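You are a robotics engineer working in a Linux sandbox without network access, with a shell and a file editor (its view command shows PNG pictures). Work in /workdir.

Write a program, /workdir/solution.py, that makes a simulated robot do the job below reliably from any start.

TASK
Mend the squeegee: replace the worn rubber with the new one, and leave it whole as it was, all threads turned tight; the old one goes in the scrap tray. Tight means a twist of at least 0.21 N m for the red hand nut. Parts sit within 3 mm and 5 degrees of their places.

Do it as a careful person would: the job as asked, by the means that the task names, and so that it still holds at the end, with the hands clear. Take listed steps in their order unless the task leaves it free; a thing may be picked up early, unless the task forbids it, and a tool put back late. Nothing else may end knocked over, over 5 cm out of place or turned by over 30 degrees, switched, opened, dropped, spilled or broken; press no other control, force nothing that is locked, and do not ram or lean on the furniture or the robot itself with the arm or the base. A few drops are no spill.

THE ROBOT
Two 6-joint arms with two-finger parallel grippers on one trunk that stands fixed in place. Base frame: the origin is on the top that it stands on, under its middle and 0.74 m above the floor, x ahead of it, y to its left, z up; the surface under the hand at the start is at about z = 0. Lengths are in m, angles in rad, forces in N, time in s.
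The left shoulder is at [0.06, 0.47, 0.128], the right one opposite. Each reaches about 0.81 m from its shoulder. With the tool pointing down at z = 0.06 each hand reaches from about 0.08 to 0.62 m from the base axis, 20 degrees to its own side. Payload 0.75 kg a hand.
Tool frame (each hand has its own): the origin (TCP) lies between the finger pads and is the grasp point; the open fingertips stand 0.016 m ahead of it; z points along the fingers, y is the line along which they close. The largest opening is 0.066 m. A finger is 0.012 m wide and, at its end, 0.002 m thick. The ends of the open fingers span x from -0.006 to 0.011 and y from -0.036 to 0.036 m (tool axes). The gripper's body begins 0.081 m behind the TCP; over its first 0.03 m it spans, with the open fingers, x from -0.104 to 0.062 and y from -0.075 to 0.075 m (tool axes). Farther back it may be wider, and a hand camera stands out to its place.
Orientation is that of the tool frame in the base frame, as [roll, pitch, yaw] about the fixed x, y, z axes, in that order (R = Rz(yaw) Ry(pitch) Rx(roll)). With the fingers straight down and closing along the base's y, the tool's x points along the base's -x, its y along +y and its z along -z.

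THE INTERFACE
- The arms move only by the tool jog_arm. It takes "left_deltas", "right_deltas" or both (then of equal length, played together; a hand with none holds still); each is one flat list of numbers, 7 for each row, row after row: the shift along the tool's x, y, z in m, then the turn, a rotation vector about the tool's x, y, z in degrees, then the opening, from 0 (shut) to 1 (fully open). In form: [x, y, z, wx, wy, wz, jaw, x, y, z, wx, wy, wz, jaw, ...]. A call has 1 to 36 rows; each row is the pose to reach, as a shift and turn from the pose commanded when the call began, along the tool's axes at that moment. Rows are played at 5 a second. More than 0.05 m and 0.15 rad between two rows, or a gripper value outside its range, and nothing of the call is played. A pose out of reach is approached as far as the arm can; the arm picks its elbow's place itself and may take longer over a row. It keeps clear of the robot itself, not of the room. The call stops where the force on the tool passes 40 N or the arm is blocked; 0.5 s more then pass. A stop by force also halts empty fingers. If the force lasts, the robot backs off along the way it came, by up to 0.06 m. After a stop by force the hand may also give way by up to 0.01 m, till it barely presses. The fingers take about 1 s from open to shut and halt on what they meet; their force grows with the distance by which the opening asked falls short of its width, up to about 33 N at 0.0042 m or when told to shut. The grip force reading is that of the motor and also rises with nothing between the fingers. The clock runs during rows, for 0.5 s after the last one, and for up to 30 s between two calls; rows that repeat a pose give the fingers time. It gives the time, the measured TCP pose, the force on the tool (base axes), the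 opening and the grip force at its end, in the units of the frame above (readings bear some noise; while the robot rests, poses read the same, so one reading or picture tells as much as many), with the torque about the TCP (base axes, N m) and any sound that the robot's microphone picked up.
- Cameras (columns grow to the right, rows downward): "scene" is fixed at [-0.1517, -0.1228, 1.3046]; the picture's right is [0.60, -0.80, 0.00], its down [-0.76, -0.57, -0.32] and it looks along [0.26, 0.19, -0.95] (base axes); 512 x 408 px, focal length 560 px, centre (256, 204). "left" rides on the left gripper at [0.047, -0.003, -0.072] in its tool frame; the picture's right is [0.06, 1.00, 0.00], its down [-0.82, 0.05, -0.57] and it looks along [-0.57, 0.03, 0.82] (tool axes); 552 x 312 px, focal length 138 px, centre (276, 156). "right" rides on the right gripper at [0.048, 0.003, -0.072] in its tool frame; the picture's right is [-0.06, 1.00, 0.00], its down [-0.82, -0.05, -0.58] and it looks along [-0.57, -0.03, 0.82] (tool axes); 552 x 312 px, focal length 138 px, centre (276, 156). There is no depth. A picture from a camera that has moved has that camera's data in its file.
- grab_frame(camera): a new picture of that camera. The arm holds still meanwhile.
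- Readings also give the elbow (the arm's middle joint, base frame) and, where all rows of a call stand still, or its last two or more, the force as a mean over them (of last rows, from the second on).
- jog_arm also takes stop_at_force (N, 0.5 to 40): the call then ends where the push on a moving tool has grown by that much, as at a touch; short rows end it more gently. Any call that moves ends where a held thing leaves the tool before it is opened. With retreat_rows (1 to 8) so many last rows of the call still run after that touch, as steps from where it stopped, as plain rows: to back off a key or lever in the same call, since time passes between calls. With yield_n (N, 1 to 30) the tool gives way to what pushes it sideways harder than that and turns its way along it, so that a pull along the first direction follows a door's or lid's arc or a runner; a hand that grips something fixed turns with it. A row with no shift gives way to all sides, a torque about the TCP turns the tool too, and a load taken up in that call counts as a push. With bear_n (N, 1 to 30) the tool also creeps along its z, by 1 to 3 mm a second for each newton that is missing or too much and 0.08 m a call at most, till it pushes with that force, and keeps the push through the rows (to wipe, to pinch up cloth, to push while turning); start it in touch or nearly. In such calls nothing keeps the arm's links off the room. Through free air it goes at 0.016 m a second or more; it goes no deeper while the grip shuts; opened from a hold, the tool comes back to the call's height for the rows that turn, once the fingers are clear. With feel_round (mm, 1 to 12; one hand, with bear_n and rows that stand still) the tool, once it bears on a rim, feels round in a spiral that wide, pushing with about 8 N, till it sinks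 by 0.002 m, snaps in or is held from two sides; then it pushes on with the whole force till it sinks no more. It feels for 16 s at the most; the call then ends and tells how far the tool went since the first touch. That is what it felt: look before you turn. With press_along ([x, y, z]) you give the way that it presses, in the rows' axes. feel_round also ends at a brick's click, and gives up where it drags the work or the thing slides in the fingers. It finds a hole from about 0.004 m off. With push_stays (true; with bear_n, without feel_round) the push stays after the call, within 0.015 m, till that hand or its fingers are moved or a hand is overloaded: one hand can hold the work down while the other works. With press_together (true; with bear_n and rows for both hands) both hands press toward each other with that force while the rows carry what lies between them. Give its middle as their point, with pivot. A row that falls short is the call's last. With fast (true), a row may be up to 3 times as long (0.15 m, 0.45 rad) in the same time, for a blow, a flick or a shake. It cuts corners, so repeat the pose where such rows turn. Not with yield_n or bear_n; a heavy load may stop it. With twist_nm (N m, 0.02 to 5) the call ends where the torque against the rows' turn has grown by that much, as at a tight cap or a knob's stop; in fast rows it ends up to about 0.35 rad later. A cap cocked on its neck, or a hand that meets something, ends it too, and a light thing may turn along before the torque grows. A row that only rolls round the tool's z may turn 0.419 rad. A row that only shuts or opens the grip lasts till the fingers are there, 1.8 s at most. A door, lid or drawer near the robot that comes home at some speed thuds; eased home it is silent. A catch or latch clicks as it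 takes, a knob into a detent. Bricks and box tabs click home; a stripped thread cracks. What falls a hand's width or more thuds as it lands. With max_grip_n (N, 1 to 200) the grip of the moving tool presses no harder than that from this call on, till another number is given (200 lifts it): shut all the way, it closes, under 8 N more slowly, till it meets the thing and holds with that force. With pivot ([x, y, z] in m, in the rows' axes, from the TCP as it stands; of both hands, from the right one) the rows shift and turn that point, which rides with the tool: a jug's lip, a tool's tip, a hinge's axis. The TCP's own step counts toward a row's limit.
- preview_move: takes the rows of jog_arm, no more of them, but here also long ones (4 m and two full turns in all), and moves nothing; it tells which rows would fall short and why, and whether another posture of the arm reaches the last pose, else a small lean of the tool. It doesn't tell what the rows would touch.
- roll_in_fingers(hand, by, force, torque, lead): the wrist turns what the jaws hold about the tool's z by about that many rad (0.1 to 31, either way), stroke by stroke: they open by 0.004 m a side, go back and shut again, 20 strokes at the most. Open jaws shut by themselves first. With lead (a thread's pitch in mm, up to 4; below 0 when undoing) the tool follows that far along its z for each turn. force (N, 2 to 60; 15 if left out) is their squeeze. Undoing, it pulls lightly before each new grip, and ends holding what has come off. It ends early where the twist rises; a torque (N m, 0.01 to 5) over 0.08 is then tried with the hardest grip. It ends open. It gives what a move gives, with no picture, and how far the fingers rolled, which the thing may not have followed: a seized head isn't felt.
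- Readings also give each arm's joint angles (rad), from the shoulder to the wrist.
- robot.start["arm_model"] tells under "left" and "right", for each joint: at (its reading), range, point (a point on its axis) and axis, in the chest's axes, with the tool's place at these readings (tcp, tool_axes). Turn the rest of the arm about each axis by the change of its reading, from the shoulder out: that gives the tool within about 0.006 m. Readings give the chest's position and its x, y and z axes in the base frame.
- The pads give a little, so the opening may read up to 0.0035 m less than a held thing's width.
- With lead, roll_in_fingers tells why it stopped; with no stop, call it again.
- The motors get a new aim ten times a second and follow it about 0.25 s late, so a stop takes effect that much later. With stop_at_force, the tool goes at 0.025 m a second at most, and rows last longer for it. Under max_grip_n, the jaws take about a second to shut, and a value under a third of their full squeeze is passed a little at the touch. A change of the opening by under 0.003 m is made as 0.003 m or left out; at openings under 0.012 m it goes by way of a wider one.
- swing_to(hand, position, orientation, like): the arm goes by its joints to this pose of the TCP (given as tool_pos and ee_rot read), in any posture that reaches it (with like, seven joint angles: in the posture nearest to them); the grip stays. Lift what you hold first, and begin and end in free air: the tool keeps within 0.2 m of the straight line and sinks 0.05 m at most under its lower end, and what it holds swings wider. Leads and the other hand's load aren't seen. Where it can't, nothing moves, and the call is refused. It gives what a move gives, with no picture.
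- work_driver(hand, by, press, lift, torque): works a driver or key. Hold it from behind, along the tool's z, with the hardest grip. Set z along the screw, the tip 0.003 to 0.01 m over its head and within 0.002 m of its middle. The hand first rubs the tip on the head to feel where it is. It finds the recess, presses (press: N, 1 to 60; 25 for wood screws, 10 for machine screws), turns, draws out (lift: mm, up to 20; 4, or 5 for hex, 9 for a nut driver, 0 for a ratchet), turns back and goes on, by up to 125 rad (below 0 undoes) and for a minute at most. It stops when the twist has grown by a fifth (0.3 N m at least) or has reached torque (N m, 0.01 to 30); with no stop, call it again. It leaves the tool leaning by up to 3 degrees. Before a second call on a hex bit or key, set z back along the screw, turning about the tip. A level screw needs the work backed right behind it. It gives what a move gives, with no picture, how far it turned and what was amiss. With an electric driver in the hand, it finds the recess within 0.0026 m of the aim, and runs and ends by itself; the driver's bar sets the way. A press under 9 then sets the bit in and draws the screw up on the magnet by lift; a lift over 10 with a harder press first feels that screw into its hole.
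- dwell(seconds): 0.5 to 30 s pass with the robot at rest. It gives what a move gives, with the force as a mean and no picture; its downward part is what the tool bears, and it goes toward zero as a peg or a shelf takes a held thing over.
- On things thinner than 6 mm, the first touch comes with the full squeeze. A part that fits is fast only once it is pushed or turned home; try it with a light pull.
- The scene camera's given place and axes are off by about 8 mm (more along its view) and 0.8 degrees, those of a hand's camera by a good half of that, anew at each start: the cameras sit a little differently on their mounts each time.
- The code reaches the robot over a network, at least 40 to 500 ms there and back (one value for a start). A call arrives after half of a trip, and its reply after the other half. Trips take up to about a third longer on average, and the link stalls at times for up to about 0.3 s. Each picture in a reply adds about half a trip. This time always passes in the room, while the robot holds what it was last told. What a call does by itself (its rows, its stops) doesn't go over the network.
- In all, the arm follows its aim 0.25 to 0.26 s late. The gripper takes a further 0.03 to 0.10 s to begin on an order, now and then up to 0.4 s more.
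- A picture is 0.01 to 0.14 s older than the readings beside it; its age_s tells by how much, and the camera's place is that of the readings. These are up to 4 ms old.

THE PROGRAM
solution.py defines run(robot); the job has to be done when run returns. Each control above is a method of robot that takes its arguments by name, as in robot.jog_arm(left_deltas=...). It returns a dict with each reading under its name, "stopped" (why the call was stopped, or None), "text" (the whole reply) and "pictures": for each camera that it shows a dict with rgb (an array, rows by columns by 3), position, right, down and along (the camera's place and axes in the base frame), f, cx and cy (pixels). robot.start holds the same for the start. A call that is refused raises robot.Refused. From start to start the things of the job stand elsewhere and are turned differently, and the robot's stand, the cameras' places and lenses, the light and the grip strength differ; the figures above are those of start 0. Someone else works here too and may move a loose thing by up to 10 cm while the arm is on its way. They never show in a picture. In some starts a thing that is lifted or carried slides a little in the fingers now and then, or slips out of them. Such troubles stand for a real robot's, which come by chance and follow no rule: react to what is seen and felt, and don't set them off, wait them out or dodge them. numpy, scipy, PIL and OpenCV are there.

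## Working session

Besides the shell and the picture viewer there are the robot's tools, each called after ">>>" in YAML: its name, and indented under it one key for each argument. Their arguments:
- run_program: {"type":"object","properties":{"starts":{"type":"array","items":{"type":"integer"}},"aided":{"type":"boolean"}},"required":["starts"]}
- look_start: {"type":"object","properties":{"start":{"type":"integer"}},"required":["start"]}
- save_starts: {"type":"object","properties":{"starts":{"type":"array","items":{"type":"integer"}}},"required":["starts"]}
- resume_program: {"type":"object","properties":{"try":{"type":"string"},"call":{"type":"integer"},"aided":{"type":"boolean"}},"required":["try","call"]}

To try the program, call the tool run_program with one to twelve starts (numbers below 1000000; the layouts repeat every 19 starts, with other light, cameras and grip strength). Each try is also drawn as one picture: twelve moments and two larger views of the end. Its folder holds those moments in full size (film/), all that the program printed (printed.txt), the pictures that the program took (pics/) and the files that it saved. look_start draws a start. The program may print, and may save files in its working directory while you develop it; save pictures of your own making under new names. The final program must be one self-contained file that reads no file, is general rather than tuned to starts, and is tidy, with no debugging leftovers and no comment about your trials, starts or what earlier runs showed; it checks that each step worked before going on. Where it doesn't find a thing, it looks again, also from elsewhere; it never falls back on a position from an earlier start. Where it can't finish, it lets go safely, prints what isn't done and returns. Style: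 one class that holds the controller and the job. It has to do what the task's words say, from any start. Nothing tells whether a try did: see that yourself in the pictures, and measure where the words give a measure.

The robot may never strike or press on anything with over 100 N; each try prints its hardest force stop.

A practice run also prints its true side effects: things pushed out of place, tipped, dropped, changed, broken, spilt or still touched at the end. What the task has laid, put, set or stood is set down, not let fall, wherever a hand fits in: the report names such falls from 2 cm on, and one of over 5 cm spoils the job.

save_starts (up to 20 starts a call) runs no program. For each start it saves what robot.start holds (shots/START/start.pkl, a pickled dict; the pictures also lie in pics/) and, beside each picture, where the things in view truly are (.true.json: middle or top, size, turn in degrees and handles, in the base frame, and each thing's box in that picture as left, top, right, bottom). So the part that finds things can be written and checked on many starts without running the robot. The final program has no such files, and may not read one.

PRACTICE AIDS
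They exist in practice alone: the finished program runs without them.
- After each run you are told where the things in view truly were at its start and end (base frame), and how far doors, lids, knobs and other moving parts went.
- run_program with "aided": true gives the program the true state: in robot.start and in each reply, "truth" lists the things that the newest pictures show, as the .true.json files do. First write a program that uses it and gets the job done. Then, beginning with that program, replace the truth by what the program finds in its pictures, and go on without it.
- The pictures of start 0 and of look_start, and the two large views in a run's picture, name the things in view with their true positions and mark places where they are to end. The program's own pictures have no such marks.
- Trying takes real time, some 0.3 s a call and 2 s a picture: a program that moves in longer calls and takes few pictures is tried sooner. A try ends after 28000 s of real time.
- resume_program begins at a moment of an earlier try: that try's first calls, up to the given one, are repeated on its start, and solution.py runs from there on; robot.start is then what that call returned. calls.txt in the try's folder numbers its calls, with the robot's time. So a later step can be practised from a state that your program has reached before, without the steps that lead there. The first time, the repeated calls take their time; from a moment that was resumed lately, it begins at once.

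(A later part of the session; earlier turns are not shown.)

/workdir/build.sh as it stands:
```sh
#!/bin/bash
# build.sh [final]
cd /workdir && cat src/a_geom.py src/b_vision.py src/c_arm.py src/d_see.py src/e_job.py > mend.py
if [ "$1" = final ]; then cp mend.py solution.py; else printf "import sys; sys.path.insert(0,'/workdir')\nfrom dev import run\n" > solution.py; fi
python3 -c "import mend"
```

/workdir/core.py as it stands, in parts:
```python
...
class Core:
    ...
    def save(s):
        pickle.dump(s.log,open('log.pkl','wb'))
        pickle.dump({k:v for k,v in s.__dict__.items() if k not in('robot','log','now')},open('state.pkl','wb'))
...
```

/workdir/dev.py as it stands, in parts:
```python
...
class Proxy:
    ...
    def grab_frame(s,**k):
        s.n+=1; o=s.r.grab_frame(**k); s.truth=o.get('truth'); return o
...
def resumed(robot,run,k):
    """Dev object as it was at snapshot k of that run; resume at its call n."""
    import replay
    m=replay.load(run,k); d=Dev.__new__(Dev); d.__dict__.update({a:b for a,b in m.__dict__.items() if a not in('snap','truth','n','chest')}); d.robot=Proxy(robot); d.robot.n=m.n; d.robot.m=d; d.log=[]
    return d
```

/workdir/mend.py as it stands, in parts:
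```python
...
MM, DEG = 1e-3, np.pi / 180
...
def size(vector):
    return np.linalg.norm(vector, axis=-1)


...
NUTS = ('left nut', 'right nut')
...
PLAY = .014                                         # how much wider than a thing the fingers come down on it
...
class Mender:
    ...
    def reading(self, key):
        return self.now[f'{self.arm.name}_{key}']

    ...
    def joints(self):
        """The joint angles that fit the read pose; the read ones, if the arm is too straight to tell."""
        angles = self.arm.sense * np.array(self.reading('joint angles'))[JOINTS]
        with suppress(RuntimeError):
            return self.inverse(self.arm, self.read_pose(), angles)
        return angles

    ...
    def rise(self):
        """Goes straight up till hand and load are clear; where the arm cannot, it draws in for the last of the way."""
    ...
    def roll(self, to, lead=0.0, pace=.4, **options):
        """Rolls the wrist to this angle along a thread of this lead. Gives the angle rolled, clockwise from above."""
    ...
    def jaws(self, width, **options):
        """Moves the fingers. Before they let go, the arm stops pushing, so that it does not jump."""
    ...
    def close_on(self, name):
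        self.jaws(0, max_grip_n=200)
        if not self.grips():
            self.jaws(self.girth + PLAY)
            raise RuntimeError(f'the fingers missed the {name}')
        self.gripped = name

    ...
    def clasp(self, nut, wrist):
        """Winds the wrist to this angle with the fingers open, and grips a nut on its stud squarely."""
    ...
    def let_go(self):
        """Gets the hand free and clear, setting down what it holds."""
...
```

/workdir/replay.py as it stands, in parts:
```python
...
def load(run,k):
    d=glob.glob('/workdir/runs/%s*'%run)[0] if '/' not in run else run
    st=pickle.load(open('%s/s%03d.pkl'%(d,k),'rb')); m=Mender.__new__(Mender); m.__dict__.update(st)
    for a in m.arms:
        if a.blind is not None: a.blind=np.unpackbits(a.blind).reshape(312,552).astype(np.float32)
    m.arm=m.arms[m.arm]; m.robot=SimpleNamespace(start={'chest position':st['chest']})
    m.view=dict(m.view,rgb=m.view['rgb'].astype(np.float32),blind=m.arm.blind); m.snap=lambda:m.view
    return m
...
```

>>> run_program:
  starts: [2000,2001,2002,2003,2004,2005,2006,2007,2008,2009,2010,2011]

```text
start 2000: the program ran to its end; ended at 1243 s after 648 calls; force stops 0; side effects: none; picture: runs/055_start2000/film.png
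truly, at the start (base frame, m): new rubber middle [0.16, -0.177, 0.005], turned -82.0 degrees; clamp bar middle [0.28, -0.1, 0.035], turned -90.0 degrees; red hand nut middle [0.28, -0.045, 0.049], turned -90.0 degrees; red hand nut middle [0.28, -0.155, 0.049], turned -90.0 degrees; worn rubber middle [0.268, -0.1, 0.025], turned -90.0 degrees; scrap tray top [0.168, 0.184, 0.004], turned -70.0 degrees; squeegee handle middle [0.31, -0.1, 0.032], turned -90.0 degrees; scrap tray middle [0.168, 0.184, 0.015], turned -70.0 degrees; leaflet middle [0.6, -0.079, 0.133], turned -78.0 degrees
truly, at the end (base frame, m): new rubber middle [0.269, -0.1, 0.024], turned -91.0 degrees; clamp bar middle [0.28, -0.101, 0.035], turned -91.0 degrees; red hand nut middle [0.281, -0.045, 0.049], turned 82.0 degrees; red hand nut middle [0.28, -0.155, 0.049], turned -105.0 degrees; worn rubber middle [0.167, 0.186, 0.009], turned 110.0 degrees; scrap tray top [0.169, 0.184, 0.004], turned -70.0 degrees; scrap tray middle [0.169, 0.184, 0.015], turned -70.0 degrees; squeegee handle middle [0.31, -0.101, 0.032], turned -91.0 degrees
The squeegee is mended.

start 2001: the program ran to its end; ended at 1009 s after 633 calls; force stops 0; side effects: none; picture: runs/055_start2001/film.png
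truly, at the start (base frame, m): new rubber middle [0.162, -0.225, 0.005], turned -111.0 degrees; clamp bar middle [0.28, 0.1, 0.035], turned -90.0 degrees; red hand nut middle [0.28, 0.155, 0.049], turned -90.0 degrees; red hand nut middle [0.28, 0.045, 0.049], turned -90.0 degrees; worn rubber middle [0.268, 0.1, 0.025], turned -90.0 degrees; scrap tray top [0.285, 0.401, 0.004], turned -81.0 degrees; squeegee handle middle [0.31, 0.1, 0.032], turned -90.0 degrees; scrap tray middle [0.285, 0.401, 0.015], turned -81.0 degrees; leaflet middle [0.55, 0.021, 0.133], turned -79.0 degrees
truly, at the end (base frame, m): new rubber middle [0.269, 0.1, 0.024], turned -90.0 degrees; clamp bar middle [0.28, 0.1, 0.035], turned -90.0 degrees; red hand nut middle [0.281, 0.155, 0.049], turned -40.0 degrees; red hand nut middle [0.279, 0.045, 0.049], turned -16.0 degrees; worn rubber middle [0.285, 0.401, 0.009], turned -80.0 degrees; scrap tray top [0.286, 0.4, 0.004], turned -81.0 degrees; scrap tray middle [0.286, 0.4, 0.015], turned -81.0 degrees; squeegee handle middle [0.31, 0.099, 0.032], turned -91.0 degrees
The squeegee is mended.

start 2002: the program ran to its end; ended at 1172 s after 627 calls; force stops 0; side effects: none; picture: runs/055_start2002/film.png
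truly, at the start (base frame, m): new rubber middle [0.174, -0.112, 0.005], turned -84.0 degrees; clamp bar middle [0.28, -0.1, 0.035], turned -90.0 degrees; red hand nut middle [0.28, -0.045, 0.049], turned -90.0 degrees; red hand nut middle [0.28, -0.155, 0.049], turned -90.0 degrees; worn rubber middle [0.268, -0.1, 0.025], turned -90.0 degrees; scrap tray top [0.198, 0.174, 0.004], turned -95.0 degrees; squeegee handle middle [0.31, -0.1, 0.032], turned -90.0 degrees; leaflet middle [0.511, -0.057, 0.133], turned -100.0 degrees; scrap tray middle [0.198, 0.174, 0.015], turned -95.0 degrees
truly, at the end (base frame, m): new rubber middle [0.268, -0.099, 0.024], turned -91.0 degrees; clamp bar middle [0.281, -0.1, 0.035], turned -91.0 degrees; red hand nut middle [0.281, -0.045, 0.049], turned 80.0 degrees; red hand nut middle [0.279, -0.155, 0.049], turned -163.0 degrees; worn rubber middle [0.198, 0.174, 0.009], turned 85.0 degrees; scrap tray top [0.198, 0.175, 0.004], turned -95.0 degrees; scrap tray middle [0.198, 0.175, 0.015], turned -95.0 degrees; squeegee handle middle [0.31, -0.1, 0.032], turned -91.0 degrees; leaflet middle [0.511, -0.057, 0.133], turned -100.0 degrees
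The squeegee is mended.

start 2003: the program ran to its end; ended at 1657 s after 828 calls; force stops 0; side effects: none; picture: runs/055_start2003/film.png
truly, at the start (base frame, m): new rubber middle [0.331, -0.478, 0.005], turned 129.0 degrees; clamp bar middle [0.28, -0.1, 0.035], turned -90.0 degrees; red hand nut middle [0.28, -0.045, 0.049], turned -90.0 degrees; red hand nut middle [0.28, -0.155, 0.049], turned -90.0 degrees; worn rubber middle [0.268, -0.1, 0.025], turned -90.0 degrees; scrap tray top [0.376, 0.221, 0.004], turned -96.0 degrees; squeegee handle middle [0.31, -0.1, 0.032], turned -90.0 degrees; scrap tray middle [0.376, 0.221, 0.015], turned -96.0 degrees; leaflet middle [0.601, -0.238, 0.133], turned -109.0 degrees
truly, at the end (base frame, m): new rubber middle [0.269, -0.099, 0.024], turned -90.0 degrees; clamp bar middle [0.281, -0.099, 0.035], turned -91.0 degrees; red hand nut middle [0.281, -0.045, 0.049], turned -136.0 degrees; red hand nut middle [0.28, -0.155, 0.049], turned 83.0 degrees; worn rubber middle [0.376, 0.222, 0.009], turned 84.0 degrees; scrap tray top [0.376, 0.22, 0.004], turned -96.0 degrees; scrap tray middle [0.376, 0.22, 0.015], turned -96.0 degrees; squeegee handle middle [0.31, -0.1, 0.032], turned -90.0 degrees; leaflet middle [0.601, -0.238, 0.133], turned -109.0 degrees
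The squeegee is mended.

start 2004: the program ran to its end; ended at 1142 s after 694 calls; force stops 0; side effects: none; picture: runs/055_start2004/film.png
truly, at the start (base frame, m): new rubber middle [0.361, -0.394, 0.005], turned -21.0 degrees; clamp bar middle [0.28, -0.1, 0.035], turned -90.0 degrees; red hand nut middle [0.28, -0.045, 0.049], turned -90.0 degrees; red hand nut middle [0.28, -0.155, 0.049], turned -90.0 degrees; worn rubber middle [0.268, -0.1, 0.025], turned -90.0 degrees; scrap tray top [0.173, 0.181, 0.004], turned -87.0 degrees; squeegee handle middle [0.31, -0.1, 0.032], turned -90.0 degrees; leaflet middle [0.539, -0.075, 0.133], turned -77.0 degrees; scrap tray middle [0.173, 0.181, 0.015], turned -87.0 degrees
truly, at the end (base frame, m): new rubber middle [0.268, -0.1, 0.024], turned -91.0 degrees; clamp bar middle [0.281, -0.099, 0.035], turned -91.0 degrees; red hand nut middle [0.281, -0.044, 0.049], turned 105.0 degrees; red hand nut middle [0.279, -0.154, 0.049], turned -145.0 degrees; worn rubber middle [0.172, 0.182, 0.009], turned 94.0 degrees; scrap tray top [0.173, 0.181, 0.004], turned -87.0 degrees; scrap tray middle [0.173, 0.181, 0.015], turned -87.0 degrees; squeegee handle middle [0.31, -0.099, 0.032], turned -91.0 degrees; leaflet middle [0.539, -0.075, 0.133], turned -77.0 degrees
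The squeegee is mended.

start 2005: the program ran to its end; ended at 1007 s after 640 calls; force stops 0; side effects: none; picture: runs/055_start2005/film.png
truly, at the start (base frame, m): new rubber middle [0.151, -0.163, 0.005], turned -101.0 degrees; clamp bar middle [0.28, 0.0, 0.035], turned -90.0 degrees; red hand nut middle [0.28, 0.055, 0.049], turned -90.0 degrees; red hand nut middle [0.28, -0.055, 0.049], turned -90.0 degrees; worn rubber middle [0.268, 0.0, 0.025], turned -90.0 degrees; scrap tray top [0.217, 0.304, 0.004], turned -105.0 degrees; squeegee handle middle [0.31, 0.0, 0.032], turned -90.0 degrees; leaflet middle [0.573, 0.03, 0.133], turned -94.0 degrees; scrap tray middle [0.217, 0.304, 0.015], turned -105.0 degrees
truly, at the end (base frame, m): new rubber middle [0.269, 0.002, 0.024], turned -90.0 degrees; clamp bar middle [0.28, 0.001, 0.035], turned -91.0 degrees; red hand nut middle [0.281, 0.056, 0.049], turned 5.0 degrees; red hand nut middle [0.28, -0.054, 0.049], turned 84.0 degrees; worn rubber middle [0.217, 0.303, 0.009], turned -105.0 degrees; scrap tray top [0.217, 0.304, 0.004], turned -105.0 degrees; scrap tray middle [0.217, 0.304, 0.015], turned -105.0 degrees; squeegee handle middle [0.31, 0.001, 0.032], turned -91.0 degrees
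The squeegee is mended.

start 2006: the program ran to its end; ended at 1212 s after 697 calls; force stops 0; side effects: none; picture: runs/055_start2006/film.png
truly, at the start (base frame, m): new rubber middle [0.191, -0.219, 0.005], turned -125.0 degrees; clamp bar middle [0.28, 0.1, 0.035], turned -90.0 degrees; red hand nut middle [0.28, 0.155, 0.049], turned -90.0 degrees; red hand nut middle [0.28, 0.045, 0.049], turned -90.0 degrees; worn rubber middle [0.268, 0.1, 0.025], turned -90.0 degrees; scrap tray top [0.322, 0.396, 0.004], turned -76.0 degrees; scrap tray middle [0.322, 0.396, 0.015], turned -76.0 degrees; squeegee handle middle [0.31, 0.1, 0.032], turned -90.0 degrees; leaflet middle [0.578, 0.0, 0.133], turned -75.0 degrees
truly, at the end (base frame, m): new rubber middle [0.268, 0.1, 0.024], turned -90.0 degrees; clamp bar middle [0.28, 0.098, 0.035], turned -91.0 degrees; red hand nut middle [0.281, 0.154, 0.049], turned -80.0 degrees; red hand nut middle [0.28, 0.044, 0.049], turned -58.0 degrees; worn rubber middle [0.325, 0.398, 0.009], turned 96.0 degrees; scrap tray top [0.322, 0.395, 0.004], turned -83.0 degrees; scrap tray middle [0.322, 0.395, 0.015], turned -83.0 degrees; squeegee handle middle [0.31, 0.099, 0.032], turned -90.0 degrees
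scrap worn rubber: the worn rubber slipped out of the fingers
scrap worn rubber: the worn rubber slipped out of the fingers
The squeegee is mended.

start 2007: the program ran to its end; ended at 1155 s after 691 calls; force stops 0; side effects: none; picture: runs/055_start2007/film.png
truly, at the start (base frame, m): new rubber middle [0.164, -0.279, 0.005], turned -180.0 degrees; clamp bar middle [0.28, -0.1, 0.035], turned -90.0 degrees; red hand nut middle [0.28, -0.045, 0.049], turned -90.0 degrees; red hand nut middle [0.28, -0.155, 0.049], turned -90.0 degrees; worn rubber middle [0.268, -0.1, 0.025], turned -90.0 degrees; scrap tray top [0.35, 0.194, 0.004], turned -96.0 degrees; squeegee handle middle [0.31, -0.1, 0.032], turned -90.0 degrees; scrap tray middle [0.35, 0.194, 0.015], turned -96.0 degrees; leaflet middle [0.571, -0.05, 0.133], turned -102.0 degrees
truly, at the end (base frame, m): new rubber middle [0.269, -0.099, 0.024], turned -91.0 degrees; clamp bar middle [0.281, -0.098, 0.035], turned -91.0 degrees; red hand nut middle [0.281, -0.044, 0.049], turned 89.0 degrees; red hand nut middle [0.279, -0.154, 0.049], turned 76.0 degrees; worn rubber middle [0.351, 0.193, 0.009], turned -96.0 degrees; scrap tray top [0.351, 0.193, 0.004], turned -96.0 degrees; scrap tray middle [0.351, 0.193, 0.015], turned -96.0 degrees; squeegee handle middle [0.31, -0.099, 0.032], turned -91.0 degrees
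The squeegee is mended.

start 2008: the program ran to its end; ended at 1183 s after 689 calls; force stops 0; side effects: none; picture: runs/055_start2008/film.png
truly, at the start (base frame, m): new rubber middle [0.265, -0.263, 0.005], turned -47.0 degrees; clamp bar middle [0.28, 0.0, 0.035], turned -90.0 degrees; red hand nut middle [0.28, 0.055, 0.049], turned -90.0 degrees; red hand nut middle [0.28, -0.055, 0.049], turned -90.0 degrees; worn rubber middle [0.268, 0.0, 0.025], turned -90.0 degrees; scrap tray top [0.325, 0.341, 0.004], turned -117.0 degrees; squeegee handle middle [0.31, 0.0, 0.032], turned -90.0 degrees; scrap tray middle [0.325, 0.341, 0.015], turned -117.0 degrees; leaflet middle [0.558, -0.124, 0.133], turned -89.0 degrees
truly, at the end (base frame, m): new rubber middle [0.269, 0.002, 0.024], turned -90.0 degrees; clamp bar middle [0.28, 0.002, 0.035], turned -90.0 degrees; red hand nut middle [0.281, 0.056, 0.049], turned -8.0 degrees; red hand nut middle [0.28, -0.054, 0.049], turned 85.0 degrees; worn rubber middle [0.328, 0.342, 0.009], turned 63.0 degrees; scrap tray top [0.325, 0.34, 0.004], turned -117.0 degrees; scrap tray middle [0.325, 0.34, 0.015], turned -117.0 degrees; leaflet middle [0.558, -0.124, 0.133], turned -89.0 degrees; squeegee handle middle [0.31, 0.001, 0.032], turned -90.0 degrees
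The squeegee is mended.

start 2009: the program ran to its end; ended at 1315 s after 609 calls; force stops 0; side effects: none; picture: runs/055_start2009/film.png
truly, at the start (base frame, m): new rubber middle [0.069, -0.261, 0.005], turned -152.0 degrees; clamp bar middle [0.28, -0.1, 0.035], turned -90.0 degrees; red hand nut middle [0.28, -0.045, 0.049], turned -90.0 degrees; red hand nut middle [0.28, -0.155, 0.049], turned -90.0 degrees; worn rubber middle [0.268, -0.1, 0.025], turned -90.0 degrees; scrap tray top [0.329, 0.204, 0.004], turned -95.0 degrees; squeegee handle middle [0.31, -0.1, 0.032], turned -90.0 degrees; leaflet middle [0.529, -0.081, 0.133], turned -94.0 degrees; scrap tray middle [0.329, 0.204, 0.015], turned -95.0 degrees
truly, at the end (base frame, m): new rubber middle [0.269, -0.098, 0.024], turned -91.0 degrees; clamp bar middle [0.281, -0.098, 0.035], turned -91.0 degrees; red hand nut middle [0.281, -0.044, 0.049], turned 97.0 degrees; red hand nut middle [0.28, -0.154, 0.049], turned -151.0 degrees; worn rubber middle [0.331, 0.201, 0.009], turned 85.0 degrees; scrap tray top [0.331, 0.201, 0.004], turned -95.0 degrees; scrap tray middle [0.331, 0.201, 0.015], turned -95.0 degrees; squeegee handle middle [0.31, -0.099, 0.032], turned -91.0 degrees; leaflet middle [0.529, -0.081, 0.133], turned -94.0 degrees
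The squeegee is mended.

start 2010: the program ran to its end; ended at 1224 s after 642 calls; force stops 0; side effects: none; picture: runs/055_start2010/film.png
truly, at the start (base frame, m): new rubber middle [0.394, -0.336, 0.005], turned -22.0 degrees; clamp bar middle [0.28, 0.0, 0.035], turned -90.0 degrees; red hand nut middle [0.28, 0.055, 0.049], turned -90.0 degrees; red hand nut middle [0.28, -0.055, 0.049], turned -90.0 degrees; worn rubber middle [0.268, 0.0, 0.025], turned -90.0 degrees; scrap tray top [0.257, 0.283, 0.004], turned -72.0 degrees; squeegee handle middle [0.31, 0.0, 0.032], turned -90.0 degrees; leaflet middle [0.538, 0.103, 0.133], turned -70.0 degrees; scrap tray middle [0.257, 0.283, 0.015], turned -72.0 degrees
truly, at the end (base frame, m): new rubber middle [0.269, 0.002, 0.024], turned -90.0 degrees; clamp bar middle [0.28, 0.002, 0.035], turned -90.0 degrees; red hand nut middle [0.28, 0.056, 0.049], turned 0.0 degrees; red hand nut middle [0.279, -0.054, 0.049], turned 96.0 degrees; worn rubber middle [0.258, 0.283, 0.009], turned -72.0 degrees; scrap tray top [0.258, 0.283, 0.004], turned -72.0 degrees; scrap tray middle [0.258, 0.283, 0.015], turned -72.0 degrees; leaflet middle [0.538, 0.103, 0.133], turned -70.0 degrees; squeegee handle middle [0.31, 0.001, 0.032], turned -90.0 degrees
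The squeegee is mended.

start 2011: the program ran to its end; ended at 1180 s after 666 calls; force stops 0; side effects: none; picture: runs/055_start2011/film.png
truly, at the start (base frame, m): new rubber middle [0.223, -0.274, 0.005], turned -132.0 degrees; clamp bar middle [0.23, 0.05, 0.035], turned -90.0 degrees; red hand nut middle [0.23, 0.105, 0.049], turned -90.0 degrees; red hand nut middle [0.23, -0.005, 0.049], turned -90.0 degrees; worn rubber middle [0.218, 0.05, 0.025], turned -90.0 degrees; scrap tray top [0.253, 0.386, 0.004], turned -116.0 degrees; squeegee handle middle [0.26, 0.05, 0.032], turned -90.0 degrees; leaflet middle [0.503, -0.042, 0.133], turned -106.0 degrees; scrap tray middle [0.253, 0.386, 0.015], turned -116.0 degrees
truly, at the end (base frame, m): new rubber middle [0.218, 0.05, 0.024], turned -90.0 degrees; clamp bar middle [0.231, 0.05, 0.035], turned -91.0 degrees; red hand nut middle [0.231, 0.105, 0.049], turned -22.0 degrees; red hand nut middle [0.23, -0.005, 0.049], turned -87.0 degrees; worn rubber middle [0.252, 0.388, 0.009], turned 64.0 degrees; scrap tray top [0.253, 0.386, 0.004], turned -116.0 degrees; scrap tray middle [0.253, 0.386, 0.015], turned -116.0 degrees; squeegee handle middle [0.26, 0.049, 0.032], turned -91.0 degrees; leaflet middle [0.503, -0.042, 0.133], turned -106.0 degrees; blue ink tub middle [0.68, -0.41, 0.04], turned -78.0 degrees; yellow ink tub middle [0.65, -0.54, 0.04], turned -110.0 degrees
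The squeegee is mended.
```

```bash
cd /workdir && cmp solution.py mend.py && echo same && ls runs/055_start2000 runs/055_start2006 && cat runs/055_start2006/printed.txt && tail -30 runs/055_start2000/calls.txt | cut -c1-220
```

```text
same
runs/055_start2000:
calls.txt
film
film.png
pics
printed.txt
solution.py

runs/055_start2006:
calls.txt
film
film.png
pics
printed.txt
solution.py
scrap worn rubber: the worn rubber slipped out of the fingers
scrap worn rubber: the worn rubber slipped out of the fingers
The squeegee is mended.
619 1168.8 s jog_arm
620 1174.1 s jog_arm
621 1175.4 s jog_arm
622 1177.0 s jog_arm
623 1181.1 s jog_arm
624 1181.5 s grab_frame
625 1183.9 s jog_arm
626 1185.2 s jog_arm
627 1186.9 s jog_arm
628 1197.3 s jog_arm
629 1204.4 s jog_arm
630 1205.7 s jog_arm
631 1207.4 s jog_arm
632 1211.5 s jog_arm
633 1211.8 s grab_frame
634 1214.2 s jog_arm
635 1215.9 s jog_arm
636 1222.8 s jog_arm
637 1225.7 s jog_arm
638 1227.0 s jog_arm
639 1228.3 s jog_arm
640 1229.6 s jog_arm
641 1230.9 s jog_arm
642 1232.2 s jog_arm
643 1233.4 s jog_arm
644 1235.1 s jog_arm
645 1235.5 s grab_frame
646 1238.0 s jog_arm
647 1238.4 s grab_frame
648 1243.0 s jog_arm
```

View /workdir/runs/055_start2006/film.png

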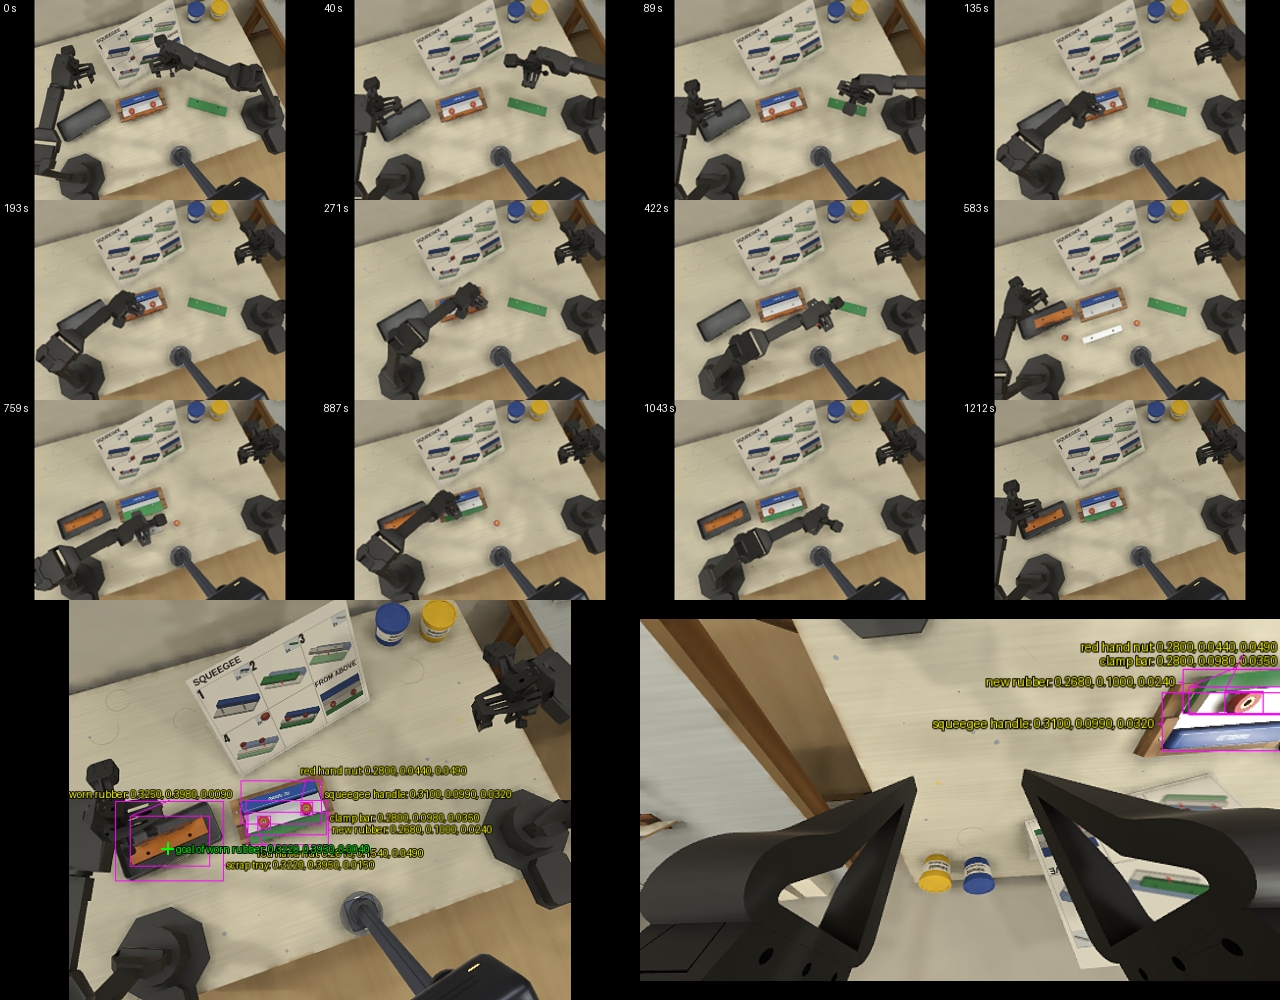

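```bash
cd /workdir && cp solution.py tmp/solution_055.py && python3 - <<'E'
from PIL import Image, ImageDraw
import glob
W=Image.new('RGB',(4*400,3*320))
for k,s in enumerate(range(2000,2012)):
    im=Image.open(f'runs/055_start{s}/film.png').crop((993,400,1247,600)).resize((400,315),Image.LANCZOS)
    ImageDraw.Draw(im).text((4,4),str(s),fill=(255,0,0))
    W.paste(im,(400*(k%4),320*(k//4)))
W.save('tmp/ends055.png')
E
cat probe.sh; echo ----; cat dev.py; echo ----; ls runs/050_start520 | head; tail -15 runs/050_start520/dev.txt | cut -c1-200
```

```text
#!/bin/bash
# probe.sh run k "steps python"
cd /workdir && ./build.sh && cat > solution.py <<END
import sys; sys.path.insert(0,'/workdir')
import dev
from dev import *
def run(robot):
    def go():
        d=dev.resumed(robot,'$1',$2); d.girth=getattr(d,'girth',0); d.failed=[]
        $3
    dev.run(robot,go)
END
python3 -c "
import replay; print('call', replay.load('$1',$2).n)"
----
import pickle, time, traceback, sys, os
import mend
from mend import *
np.set_printoptions(suppress=True,linewidth=200,precision=1)
TRUE={'new rubber':'new rubber','worn rubber':'worn rubber','clamp bar':'clamp bar','left nut':'red hand nut','right nut':'red hand nut','tray':'scrap tray','handle':'squeegee handle'}
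def draw(view,e,sc=2):
    im=cv2.resize(view['rgb'].clip(0,255).astype(np.uint8)[:,:,::-1],None,fx=sc,fy=sc,interpolation=cv2.INTER_CUBIC)
    if e is not None:
        for u,g in zip(e['pixel'],e['good']): cv2.circle(im,tuple(((u*sc-.5)*8).astype(int)),10,(0,255,0) if g else (255,0,255),-1,cv2.LINE_AA,3)
    return im
def show(g): return '%s %s'%((g[:3]*1000).round(1),np.degrees(g[3:]).round(1))
CFG=dict(slip={},count={},most=1,rng=np.random.default_rng(0))
class Proxy:
    def __init__(s,r): s.r=r; s.start=r.start; s.Refused=r.Refused; s.n=0; s.truth=None; s.trace=open('trace.txt','w',buffering=1)
    def jog_arm(s,**k):
        a='left' if 'left_deltas' in k else 'right'; d=np.array(k[a+'_deltas']); f=[]; fr=sys._getframe(2)
        s.n+=1; o=s.inject(a,d.reshape(-1,7)) or s.r.jog_arm(**k)
        while fr and len(f)<5:
            if fr.f_code.co_filename.endswith('mend.py') and fr.f_code.co_name not in('play','send'): f.append(fr.f_code.co_name)
            fr=fr.f_back
        lead=getattr(s,'m',None) and s.m.arm.lead*1000
        print('#%d t=%.1f %s %s rows %d %s %s jaw %.2f -> %s %s F%s M%s w%.1f q%s lead%s %s'%(s.n,o['t'],a[0],'<'.join(f[:3]),len(d)//7,(d[-7:-4]*1000).round(1),d[-4:-1].round(1),d[-1],np.array(o[a+'_tool_pos'])*1000,np.degrees(o[a+'_ee_rot']).round(1),o[a+'_ft_force'],o[a+'_moment'],o[a+'_width']*1000,o[a+'_joint angles'],lead,'REACH' if 'out of reach' in o['text'] else ''),file=s.trace)
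        if o['stopped']: print('  #%d STOP'%s.n,o['stopped'][:110])
        for l in o['text'].split('\n'):
            if 'sound' in l or 'heard' in l or 'microph' in l: print('  #%d'%s.n,l)
        return o
    def inject(s,a,rows):
        m=getattr(s,'m',None)
        if not(m and m.held and CFG['slip'].get(m.held,0)) or CFG['count'].get(m.held,0)>=CFG['most']: return None
        d=np.diff(np.vstack([np.zeros(7),rows]),axis=0)
        if CFG.get('early'):
            if getattr(s,'carry',None) is not m.carry: s.carry=m.carry; s.path=0; s.when=CFG['rng'].uniform(*CFG.get('span',(.04,.2))) if CFG['rng'].random()<CFG['slip'][m.held] else 1e9
            run=s.path+np.cumsum(size(d[:,:3])); s.path=run[-1]; hit=np.flatnonzero(run>s.when)
        else:
            h=CFG['slip'][m.held]*(.002+1.5*size(d[:,:3])+.1*DEG*size(d[:,3:6])); hit=np.flatnonzero(CFG['rng'].random(len(h))<h)
        if not len(hit): return None
        i=hit[0]; CFG['count'][m.held]=CFG['count'].get(m.held,0)+1
        r=np.vstack([rows[:i+2],[rows[min(i+1,len(rows)-1)]]*3]); r[i:,6]=min(1,(m.reading('width')+.012)/OPEN)
        s.r.jog_arm(**{a+'_deltas':[float(v) for v in r.ravel()]}); s.n+=1
        o=dict(s.r.jog_arm(**{a+'_deltas':[0.]*7*3})); o['stopped']='INJECTED slip' if o[a+'_width']<.01 else None
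        print('INJECT',m.held,'#%d'%s.n,'at',np.array(o[a+'_tool_pos'])*1000,'width',o[a+'_width'])
        return o
    def grab_frame(s,**k):
        s.n+=1; o=s.r.grab_frame(**k); s.truth=o.get('truth'); return o
class Dev(Mender):
    def __init__(s,robot):
        super().__init__(Proxy(robot)); s.k=0; s.log=[]; s.robot.m=s
    def state(s): return {k:v for k,v in s.__dict__.items() if k not in('robot','log')}
    def snap(s):
        v=super().snap(); s.k+=1; s.j=0; s.view=v
        st=s.state(); st['now']={k:x for k,x in st['now'].items() if k not in('pictures','truth')}; st['view']=dict(v,rgb=v['rgb'].astype(np.uint8),blind=None); st['truth']=s.robot.truth; st['n']=s.robot.n
        st['arms']=[SimpleNamespace(**dict(a.__dict__,blind=None if a.blind is None else np.packbits(a.blind>.5))) for a in s.arms]; st['arm']=s.arms.index(s.arm); st['chest']=s.robot.start['chest position']
        pickle.dump(st,open('s%03d.pkl'%s.k,'wb'))
        return v
    def take(s,name):
        s.carry=object(); super().take(name)
    def put_on(s,name):
        if name in NUTS and CFG.get('short'): print('Not done: nuts (cut short)'); return
        super().put_on(name)
    def shove(s,name):
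        print('  #%d plan SHOVE'%s.robot.n,name); super().shove(name)
    def match(s,view,loose,guesses=(),only=None):
        r=super().match(view,loose,guesses,only); s.j+=1
        if getattr(s,'quiet',0): return r
        who=sys._getframe(1).f_code.co_name; who=sys._getframe(2).f_code.co_name if who=='look' else who
        print('  #%d v%03d.%d %s %s %s'%(s.robot.n,s.k,s.j,s.arm.name[0],who,show(r.found['error']) if r.found else None),' '.join('%s %.2f/%.2f'%(n[:4]+n[-1],r.share[n],r.sure[n]) for n in r.share if r.share[n] or n in loose))
        return r
    def fit_mount(s,*a):
        r=super().fit_mount(*a); print('mount',r,(s.arm.mount[:3,3]*1000)); return r
    def sink(s,goal,*a,**k):
        r=super().sink(goal,*a,**k); print('  #%d sink left %.1f'%(s.robot.n,r*1000),show(gap(s.tool(),goal)),s.reading('ft_force')); return r
    def tighten(s,drag):
        n=s.robot.n; r=super().tighten(drag); print('  #%d TIGHTEN drag %.2f twist %.2f last %.2f steps %d'%(s.robot.n,drag,r,s.reading('moment')[2]-drag,s.robot.n-n)); return r
    def see_nut(s,nut):
        r=super().see_nut(nut); print('    height %.1f'%(r*1000),s.reading('moment')[2]); return r
    def plan(s,name,goal):
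        t=time.time(); a,g=super().plan(name,goal); W=a and s.at[name]@g
        print('  plan',name,'to',goal[:3,3]*1000,'tilt %.0f'%(tilt(goal)/DEG),a and '%s tip %s yaw %.0f lean %.0f'%(a.name,apply(g,TIP)*1000,heading(W)/DEG,np.arcsin(W[2,0])/DEG),'%.1fs'%(time.time()-t)); return a,g
    def identify(s,view,name,T):
        s.quiet=True; t=time.time(); r=super().identify(view,name,T); s.quiet=False
        print('  #%d v%03d %s identify %s merit %.2f (%.2f/%.2f) fits %d %.0fs'%(s.robot.n,s.k,s.arm.name[0],name,r.merit,r.share[name],r.sure[name],s.j,time.time()-t),s.versus(name,r.T)); return r
    def versus(s,name,T):
        c=apply(T,BOUNDS[name].mean(0)); tr=[t for t in s.robot.truth or [] if t['name']==TRUE[name] and 'centre' in t]
        t=min(tr,key=lambda t:size(c-t['centre'])) if tr else None
        return '%s yaw %.0f tilt %.0f'%(c*1000,heading(T)/DEG,tilt(T)/DEG)+(' | true %s yaw %.0f tilt %.0f'%(np.array(t['centre'])*1000,t['yaw']+90,t['tilt']) if t else '')
    def find(s,name,*a):
        super().find(name,*a); s.tell(name)
    def check_grasp(s):
        G=s.at[s.held]; r=super().check_grasp(); d=gap(s.at[s.held],G)
        if size(d[:3])>.002 or size(d[3:])>.04: print('  #%d SLID'%s.robot.n,s.held,show(d))
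        return r
    def tell(s,name):
        if name in s.at: print('  AT',name,s.versus(name,s.place(name)))
    def persist(s,step,*names):
        def wrapped(*n):
            print('#%d t=%.0f STEP'%(s.robot.n,s.now['t']),step.__name__,*n)
            try: step(*n)
            except Exception as e:
                print('  #%d t=%.0f FAIL'%(s.robot.n,s.now['t']),[f.name for f in traceback.extract_tb(e.__traceback__)][1:],'' if isinstance(e,RuntimeError) else traceback.format_exc()); s.quiet=False; raise
            for x in n: s.tell(x)
        wrapped.__name__='TROUBLE '+step.__name__
        return super().persist(wrapped,*names)
def run(robot,go=None):
    CFG['rng']=np.random.default_rng(int(sum(p['rgb'].astype(float).sum() for p in list((robot.start.get('pictures') or {}).values())[:1]))+CFG.get('seed',0)); CFG['count']={}
    out=sys.stdout; f=open('dev.txt','w',buffering=1); sys.stdout=f
    try: go() if go else Dev(robot).mend()
    finally:
        sys.stdout=out; f.close()
        for l in open('dev.txt'):
            if l.startswith(('TROUBLE','Not done','The sq')) and 'slipped' not in l: print(l.strip()[:110])
        print('injected',CFG['count'],'twists',[l.split()[5] for l in open('dev.txt') if 'TIGHTEN' in l],'slips',sum('slipped' in l for l in open('dev.txt')))

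def resumed(robot,run,k):
    """Dev object as it was at snapshot k of that run; resume at its call n."""
    import replay
    m=replay.load(run,k); d=Dev.__new__(Dev); d.__dict__.update({a:b for a,b in m.__dict__.items() if a not in('snap','truth','n','chest')}); d.robot=Proxy(robot); d.robot.n=m.n; d.robot.m=d; d.log=[]
    return d
----
calls.txt
dev.txt
film
film.png
pics
printed.txt
s001.pkl
s002.pkl
s003.pkl
s004.pkl
    height 4.8 -0.13
  #966 v199.1 r see_nut [ 0.   0.3 -0.2] [ 0. -0.  0.] crade 0.94/0.92 hande 0.96/0.92 new r 0.94/0.71 clamr 0.96/0.71 leftt 0.92/0.90 right 0.94/0.94
    height 3.8 -0.08
  #972 v200.1 r see_nut [0.1 0.2 0.1] [-0. -0. -0.] crade 0.89/0.85 hande 0.95/0.92 new r 0.94/0.71 clamr 0.94/0.67 leftt 0.89/0.84 right 0.94/0.94
    height 2.6 -0.09
  #979 v201.1 r see_nut [-0.1 -0.  -0.1] [-0.1 -0.  -0.1] crade 0.87/0.82 hande 0.95/0.93 new r 0.95/0.71 clamr 0.96/0.60 leftt 0.91/0.90 right 0.94/0.94
    height 1.3 -0.09
  #982 STOP stopped in row 9 (right hand): the torque grew by the amount asked; the commanded pose is now the measured one
  #984 TIGHTEN drag 0.15 twist 0.42 last 0.42 steps 2
  #987 v202.1 r see_nut [ 0.2  0.8 -0.2] [-0.1  0.   0. ] crade 0.93/0.87 hande 0.73/0.00 trayy 0.77/0.64 new r 0.94/0.83 clamr 0.92/0.87 right 0.93/0.91
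    height 0.4 -0.1
  #989 v203.1 r put_on [0.  0.2 0.3] [ 0. -0. -0.] crade 0.75/0.56 hande 0.92/0.50 trayy 0.91/0.88 wornr 0.64/0.00 new r 0.95/0.89 clamr 0.89/0.87 leftt 0.79/0.75 right 0.93/0.93
  AT right nut [ 276.9 -155.9   48.9] yaw 44 tilt 0 | true [ 279. -155.   49.] yaw 161 tilt 0
#989 t=1703 STEP withdraw
The squeegee is mended.
```

View /workdir/tmp/ends055.png

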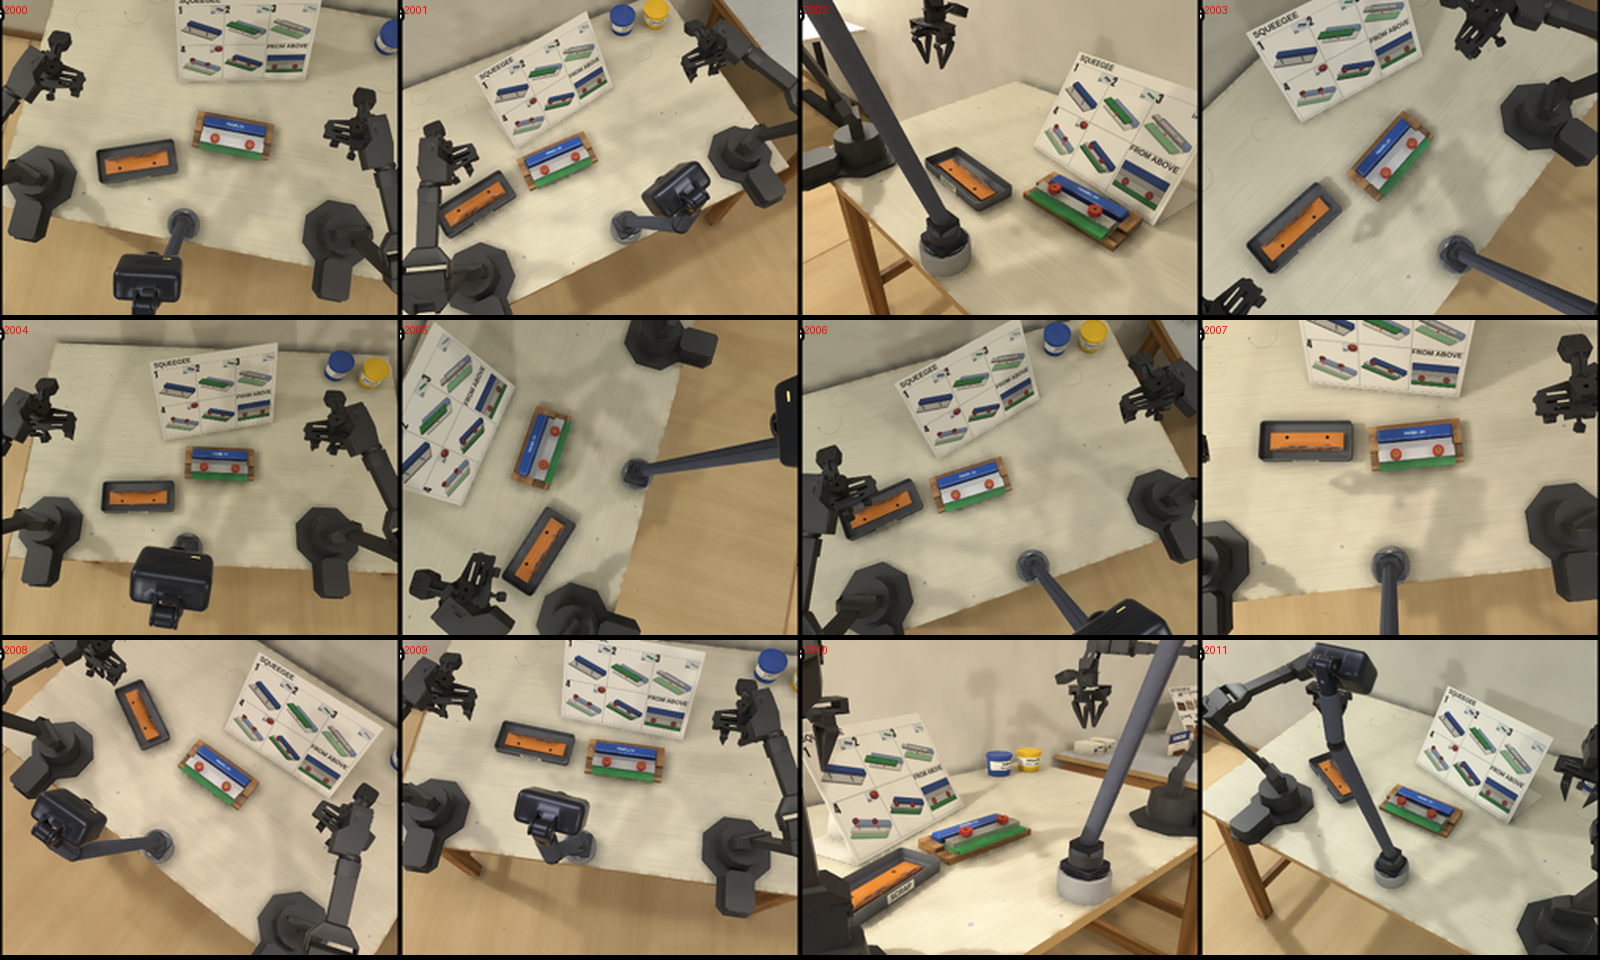

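```bash
cd /workdir && ./build.sh && cat > solution.py <<'END'
import sys; sys.path.insert(0,'/workdir')
import dev
from dev import *
def run(robot):
    lines=[]
    def go():
        d=dev.resumed(robot,'050_start520',203); d.girth=getattr(d,'girth',0); d.failed=[]
        def yaw(nut):
            o=d.robot.grab_frame(camera=d.arm.name)
            tr=[t for t in o['truth'] if t['name']=='red hand nut' and 'centre' in t]
            return min(tr,key=lambda t:size(d.at[nut][:3,3]-t['centre']))['yaw'] if tr else np.nan
        for nut in NUTS:
            d.let_go(); d.clasp(nut,1.0); d.jaws(d.girth+PLAY)
            free=[]
            for _ in range(4):
                d.roll(d.joints()[5]-.05); free.append(d.reading('moment')[2])
            y0=yaw(nut); d.close_on(nut); w0=d.joints()[5]
            lines.append('%s free drag %s, yaw before grip %.1f'%(nut,free,y0))
            for k in range(14):
                d.roll(d.joints()[5]-.015); M=d.reading('moment')[2]
                lines.append('   wrist %.1f deg  net twist %.2f  nut turned %.1f'%((w0-d.joints()[5])/DEG,M-np.median(free),y0-yaw(nut)))
                if M-np.median(free)>.5: break
            d.jaws(d.girth+PLAY); d.rise()
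    try: dev.run(robot,go)
    finally: print('\n'.join(lines))
END
python3 -c "
import replay; print('call', replay.load('050_start520',203).n)"
```

```text
call 989
```

>>> resume_program:
  try: "050_start520"
  call: 989
  aided: true

```text
start 520: the program ran to its end; ended at 1793 s after 88 calls; force stops 0; side effects: none; picture: runs/056_start520/film.png
truly, at the start (base frame, m): new rubber middle [0.174, -0.112, 0.005], turned -84.0 degrees; clamp bar middle [0.28, -0.1, 0.035], turned -90.0 degrees; red hand nut middle [0.28, -0.045, 0.049], turned -90.0 degrees; red hand nut middle [0.28, -0.155, 0.049], turned -90.0 degrees; worn rubber middle [0.268, -0.1, 0.025], turned -90.0 degrees; scrap tray top [0.198, 0.174, 0.004], turned -95.0 degrees; squeegee handle middle [0.31, -0.1, 0.032], turned -90.0 degrees; leaflet middle [0.511, -0.057, 0.133], turned -100.0 degrees; scrap tray middle [0.198, 0.174, 0.015], turned -95.0 degrees
truly, at the end (base frame, m): new rubber middle [0.269, -0.099, 0.024], turned -91.0 degrees; clamp bar middle [0.28, -0.101, 0.035], turned -91.0 degrees; red hand nut middle [0.281, -0.045, 0.049], turned -172.0 degrees; red hand nut middle [0.279, -0.155, 0.049], turned 65.0 degrees; worn rubber middle [0.196, 0.181, 0.009], turned 82.0 degrees; scrap tray top [0.193, 0.177, 0.004], turned -98.0 degrees; squeegee handle middle [0.31, -0.1, 0.032], turned -91.0 degrees; leaflet middle [0.511, -0.057, 0.133], turned -100.0 degrees; scrap tray middle [0.193, 0.177, 0.015], turned -98.0 degrees
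injected {} twists [] slips 0
left nut free drag [0.1, 0.08, 0.15, 0.12], yaw before grip -171.0
   wrist 0.3 deg  net twist 0.32  nut turned 0.0
   wrist 0.4 deg  net twist 0.35  nut turned 0.0
   wrist 1.2 deg  net twist 0.44  nut turned 0.0
   wrist 2.4 deg  net twist 0.37  nut turned 1.0
   wrist 2.9 deg  net twist 0.49  nut turned 1.0
   wrist 3.8 deg  net twist 0.55  nut turned 1.0
right nut free drag [0.11, 0.13, 0.16, 0.1], yaw before grip 71.0
   wrist 0.3 deg  net twist 0.28  nut turned 0.0
   wrist 0.8 deg  net twist 0.45  nut turned 1.0
   wrist 1.5 deg  net twist 0.42  nut turned 1.0
   wrist 2.8 deg  net twist 0.37  nut turned 2.0
   wrist 3.8 deg  net twist 0.33  nut turned 3.0
   wrist 4.0 deg  net twist 0.42  nut turned 3.0
   wrist 5.2 deg  net twist 0.36  nut turned 4.0
   wrist 5.6 deg  net twist 0.39  nut turned 4.0
   wrist 6.7 deg  net twist 0.39  nut turned 5.0
   wrist 7.6 deg  net twist 0.43  nut turned 5.0
   wrist 8.0 deg  net twist 0.46  nut turned 5.0
   wrist 9.5 deg  net twist 0.38  nut turned 6.0
   wrist 9.6 deg  net twist 0.40  nut turned 6.0
   wrist 11.7 deg  net twist 0.27  nut turned 6.0
```

```bash
cd /workdir && ./build.sh final && cmp solution.py runs/055_start2000/solution.py && echo "identical to the file of run 055"
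```

```text
identical to the file of run 055
```

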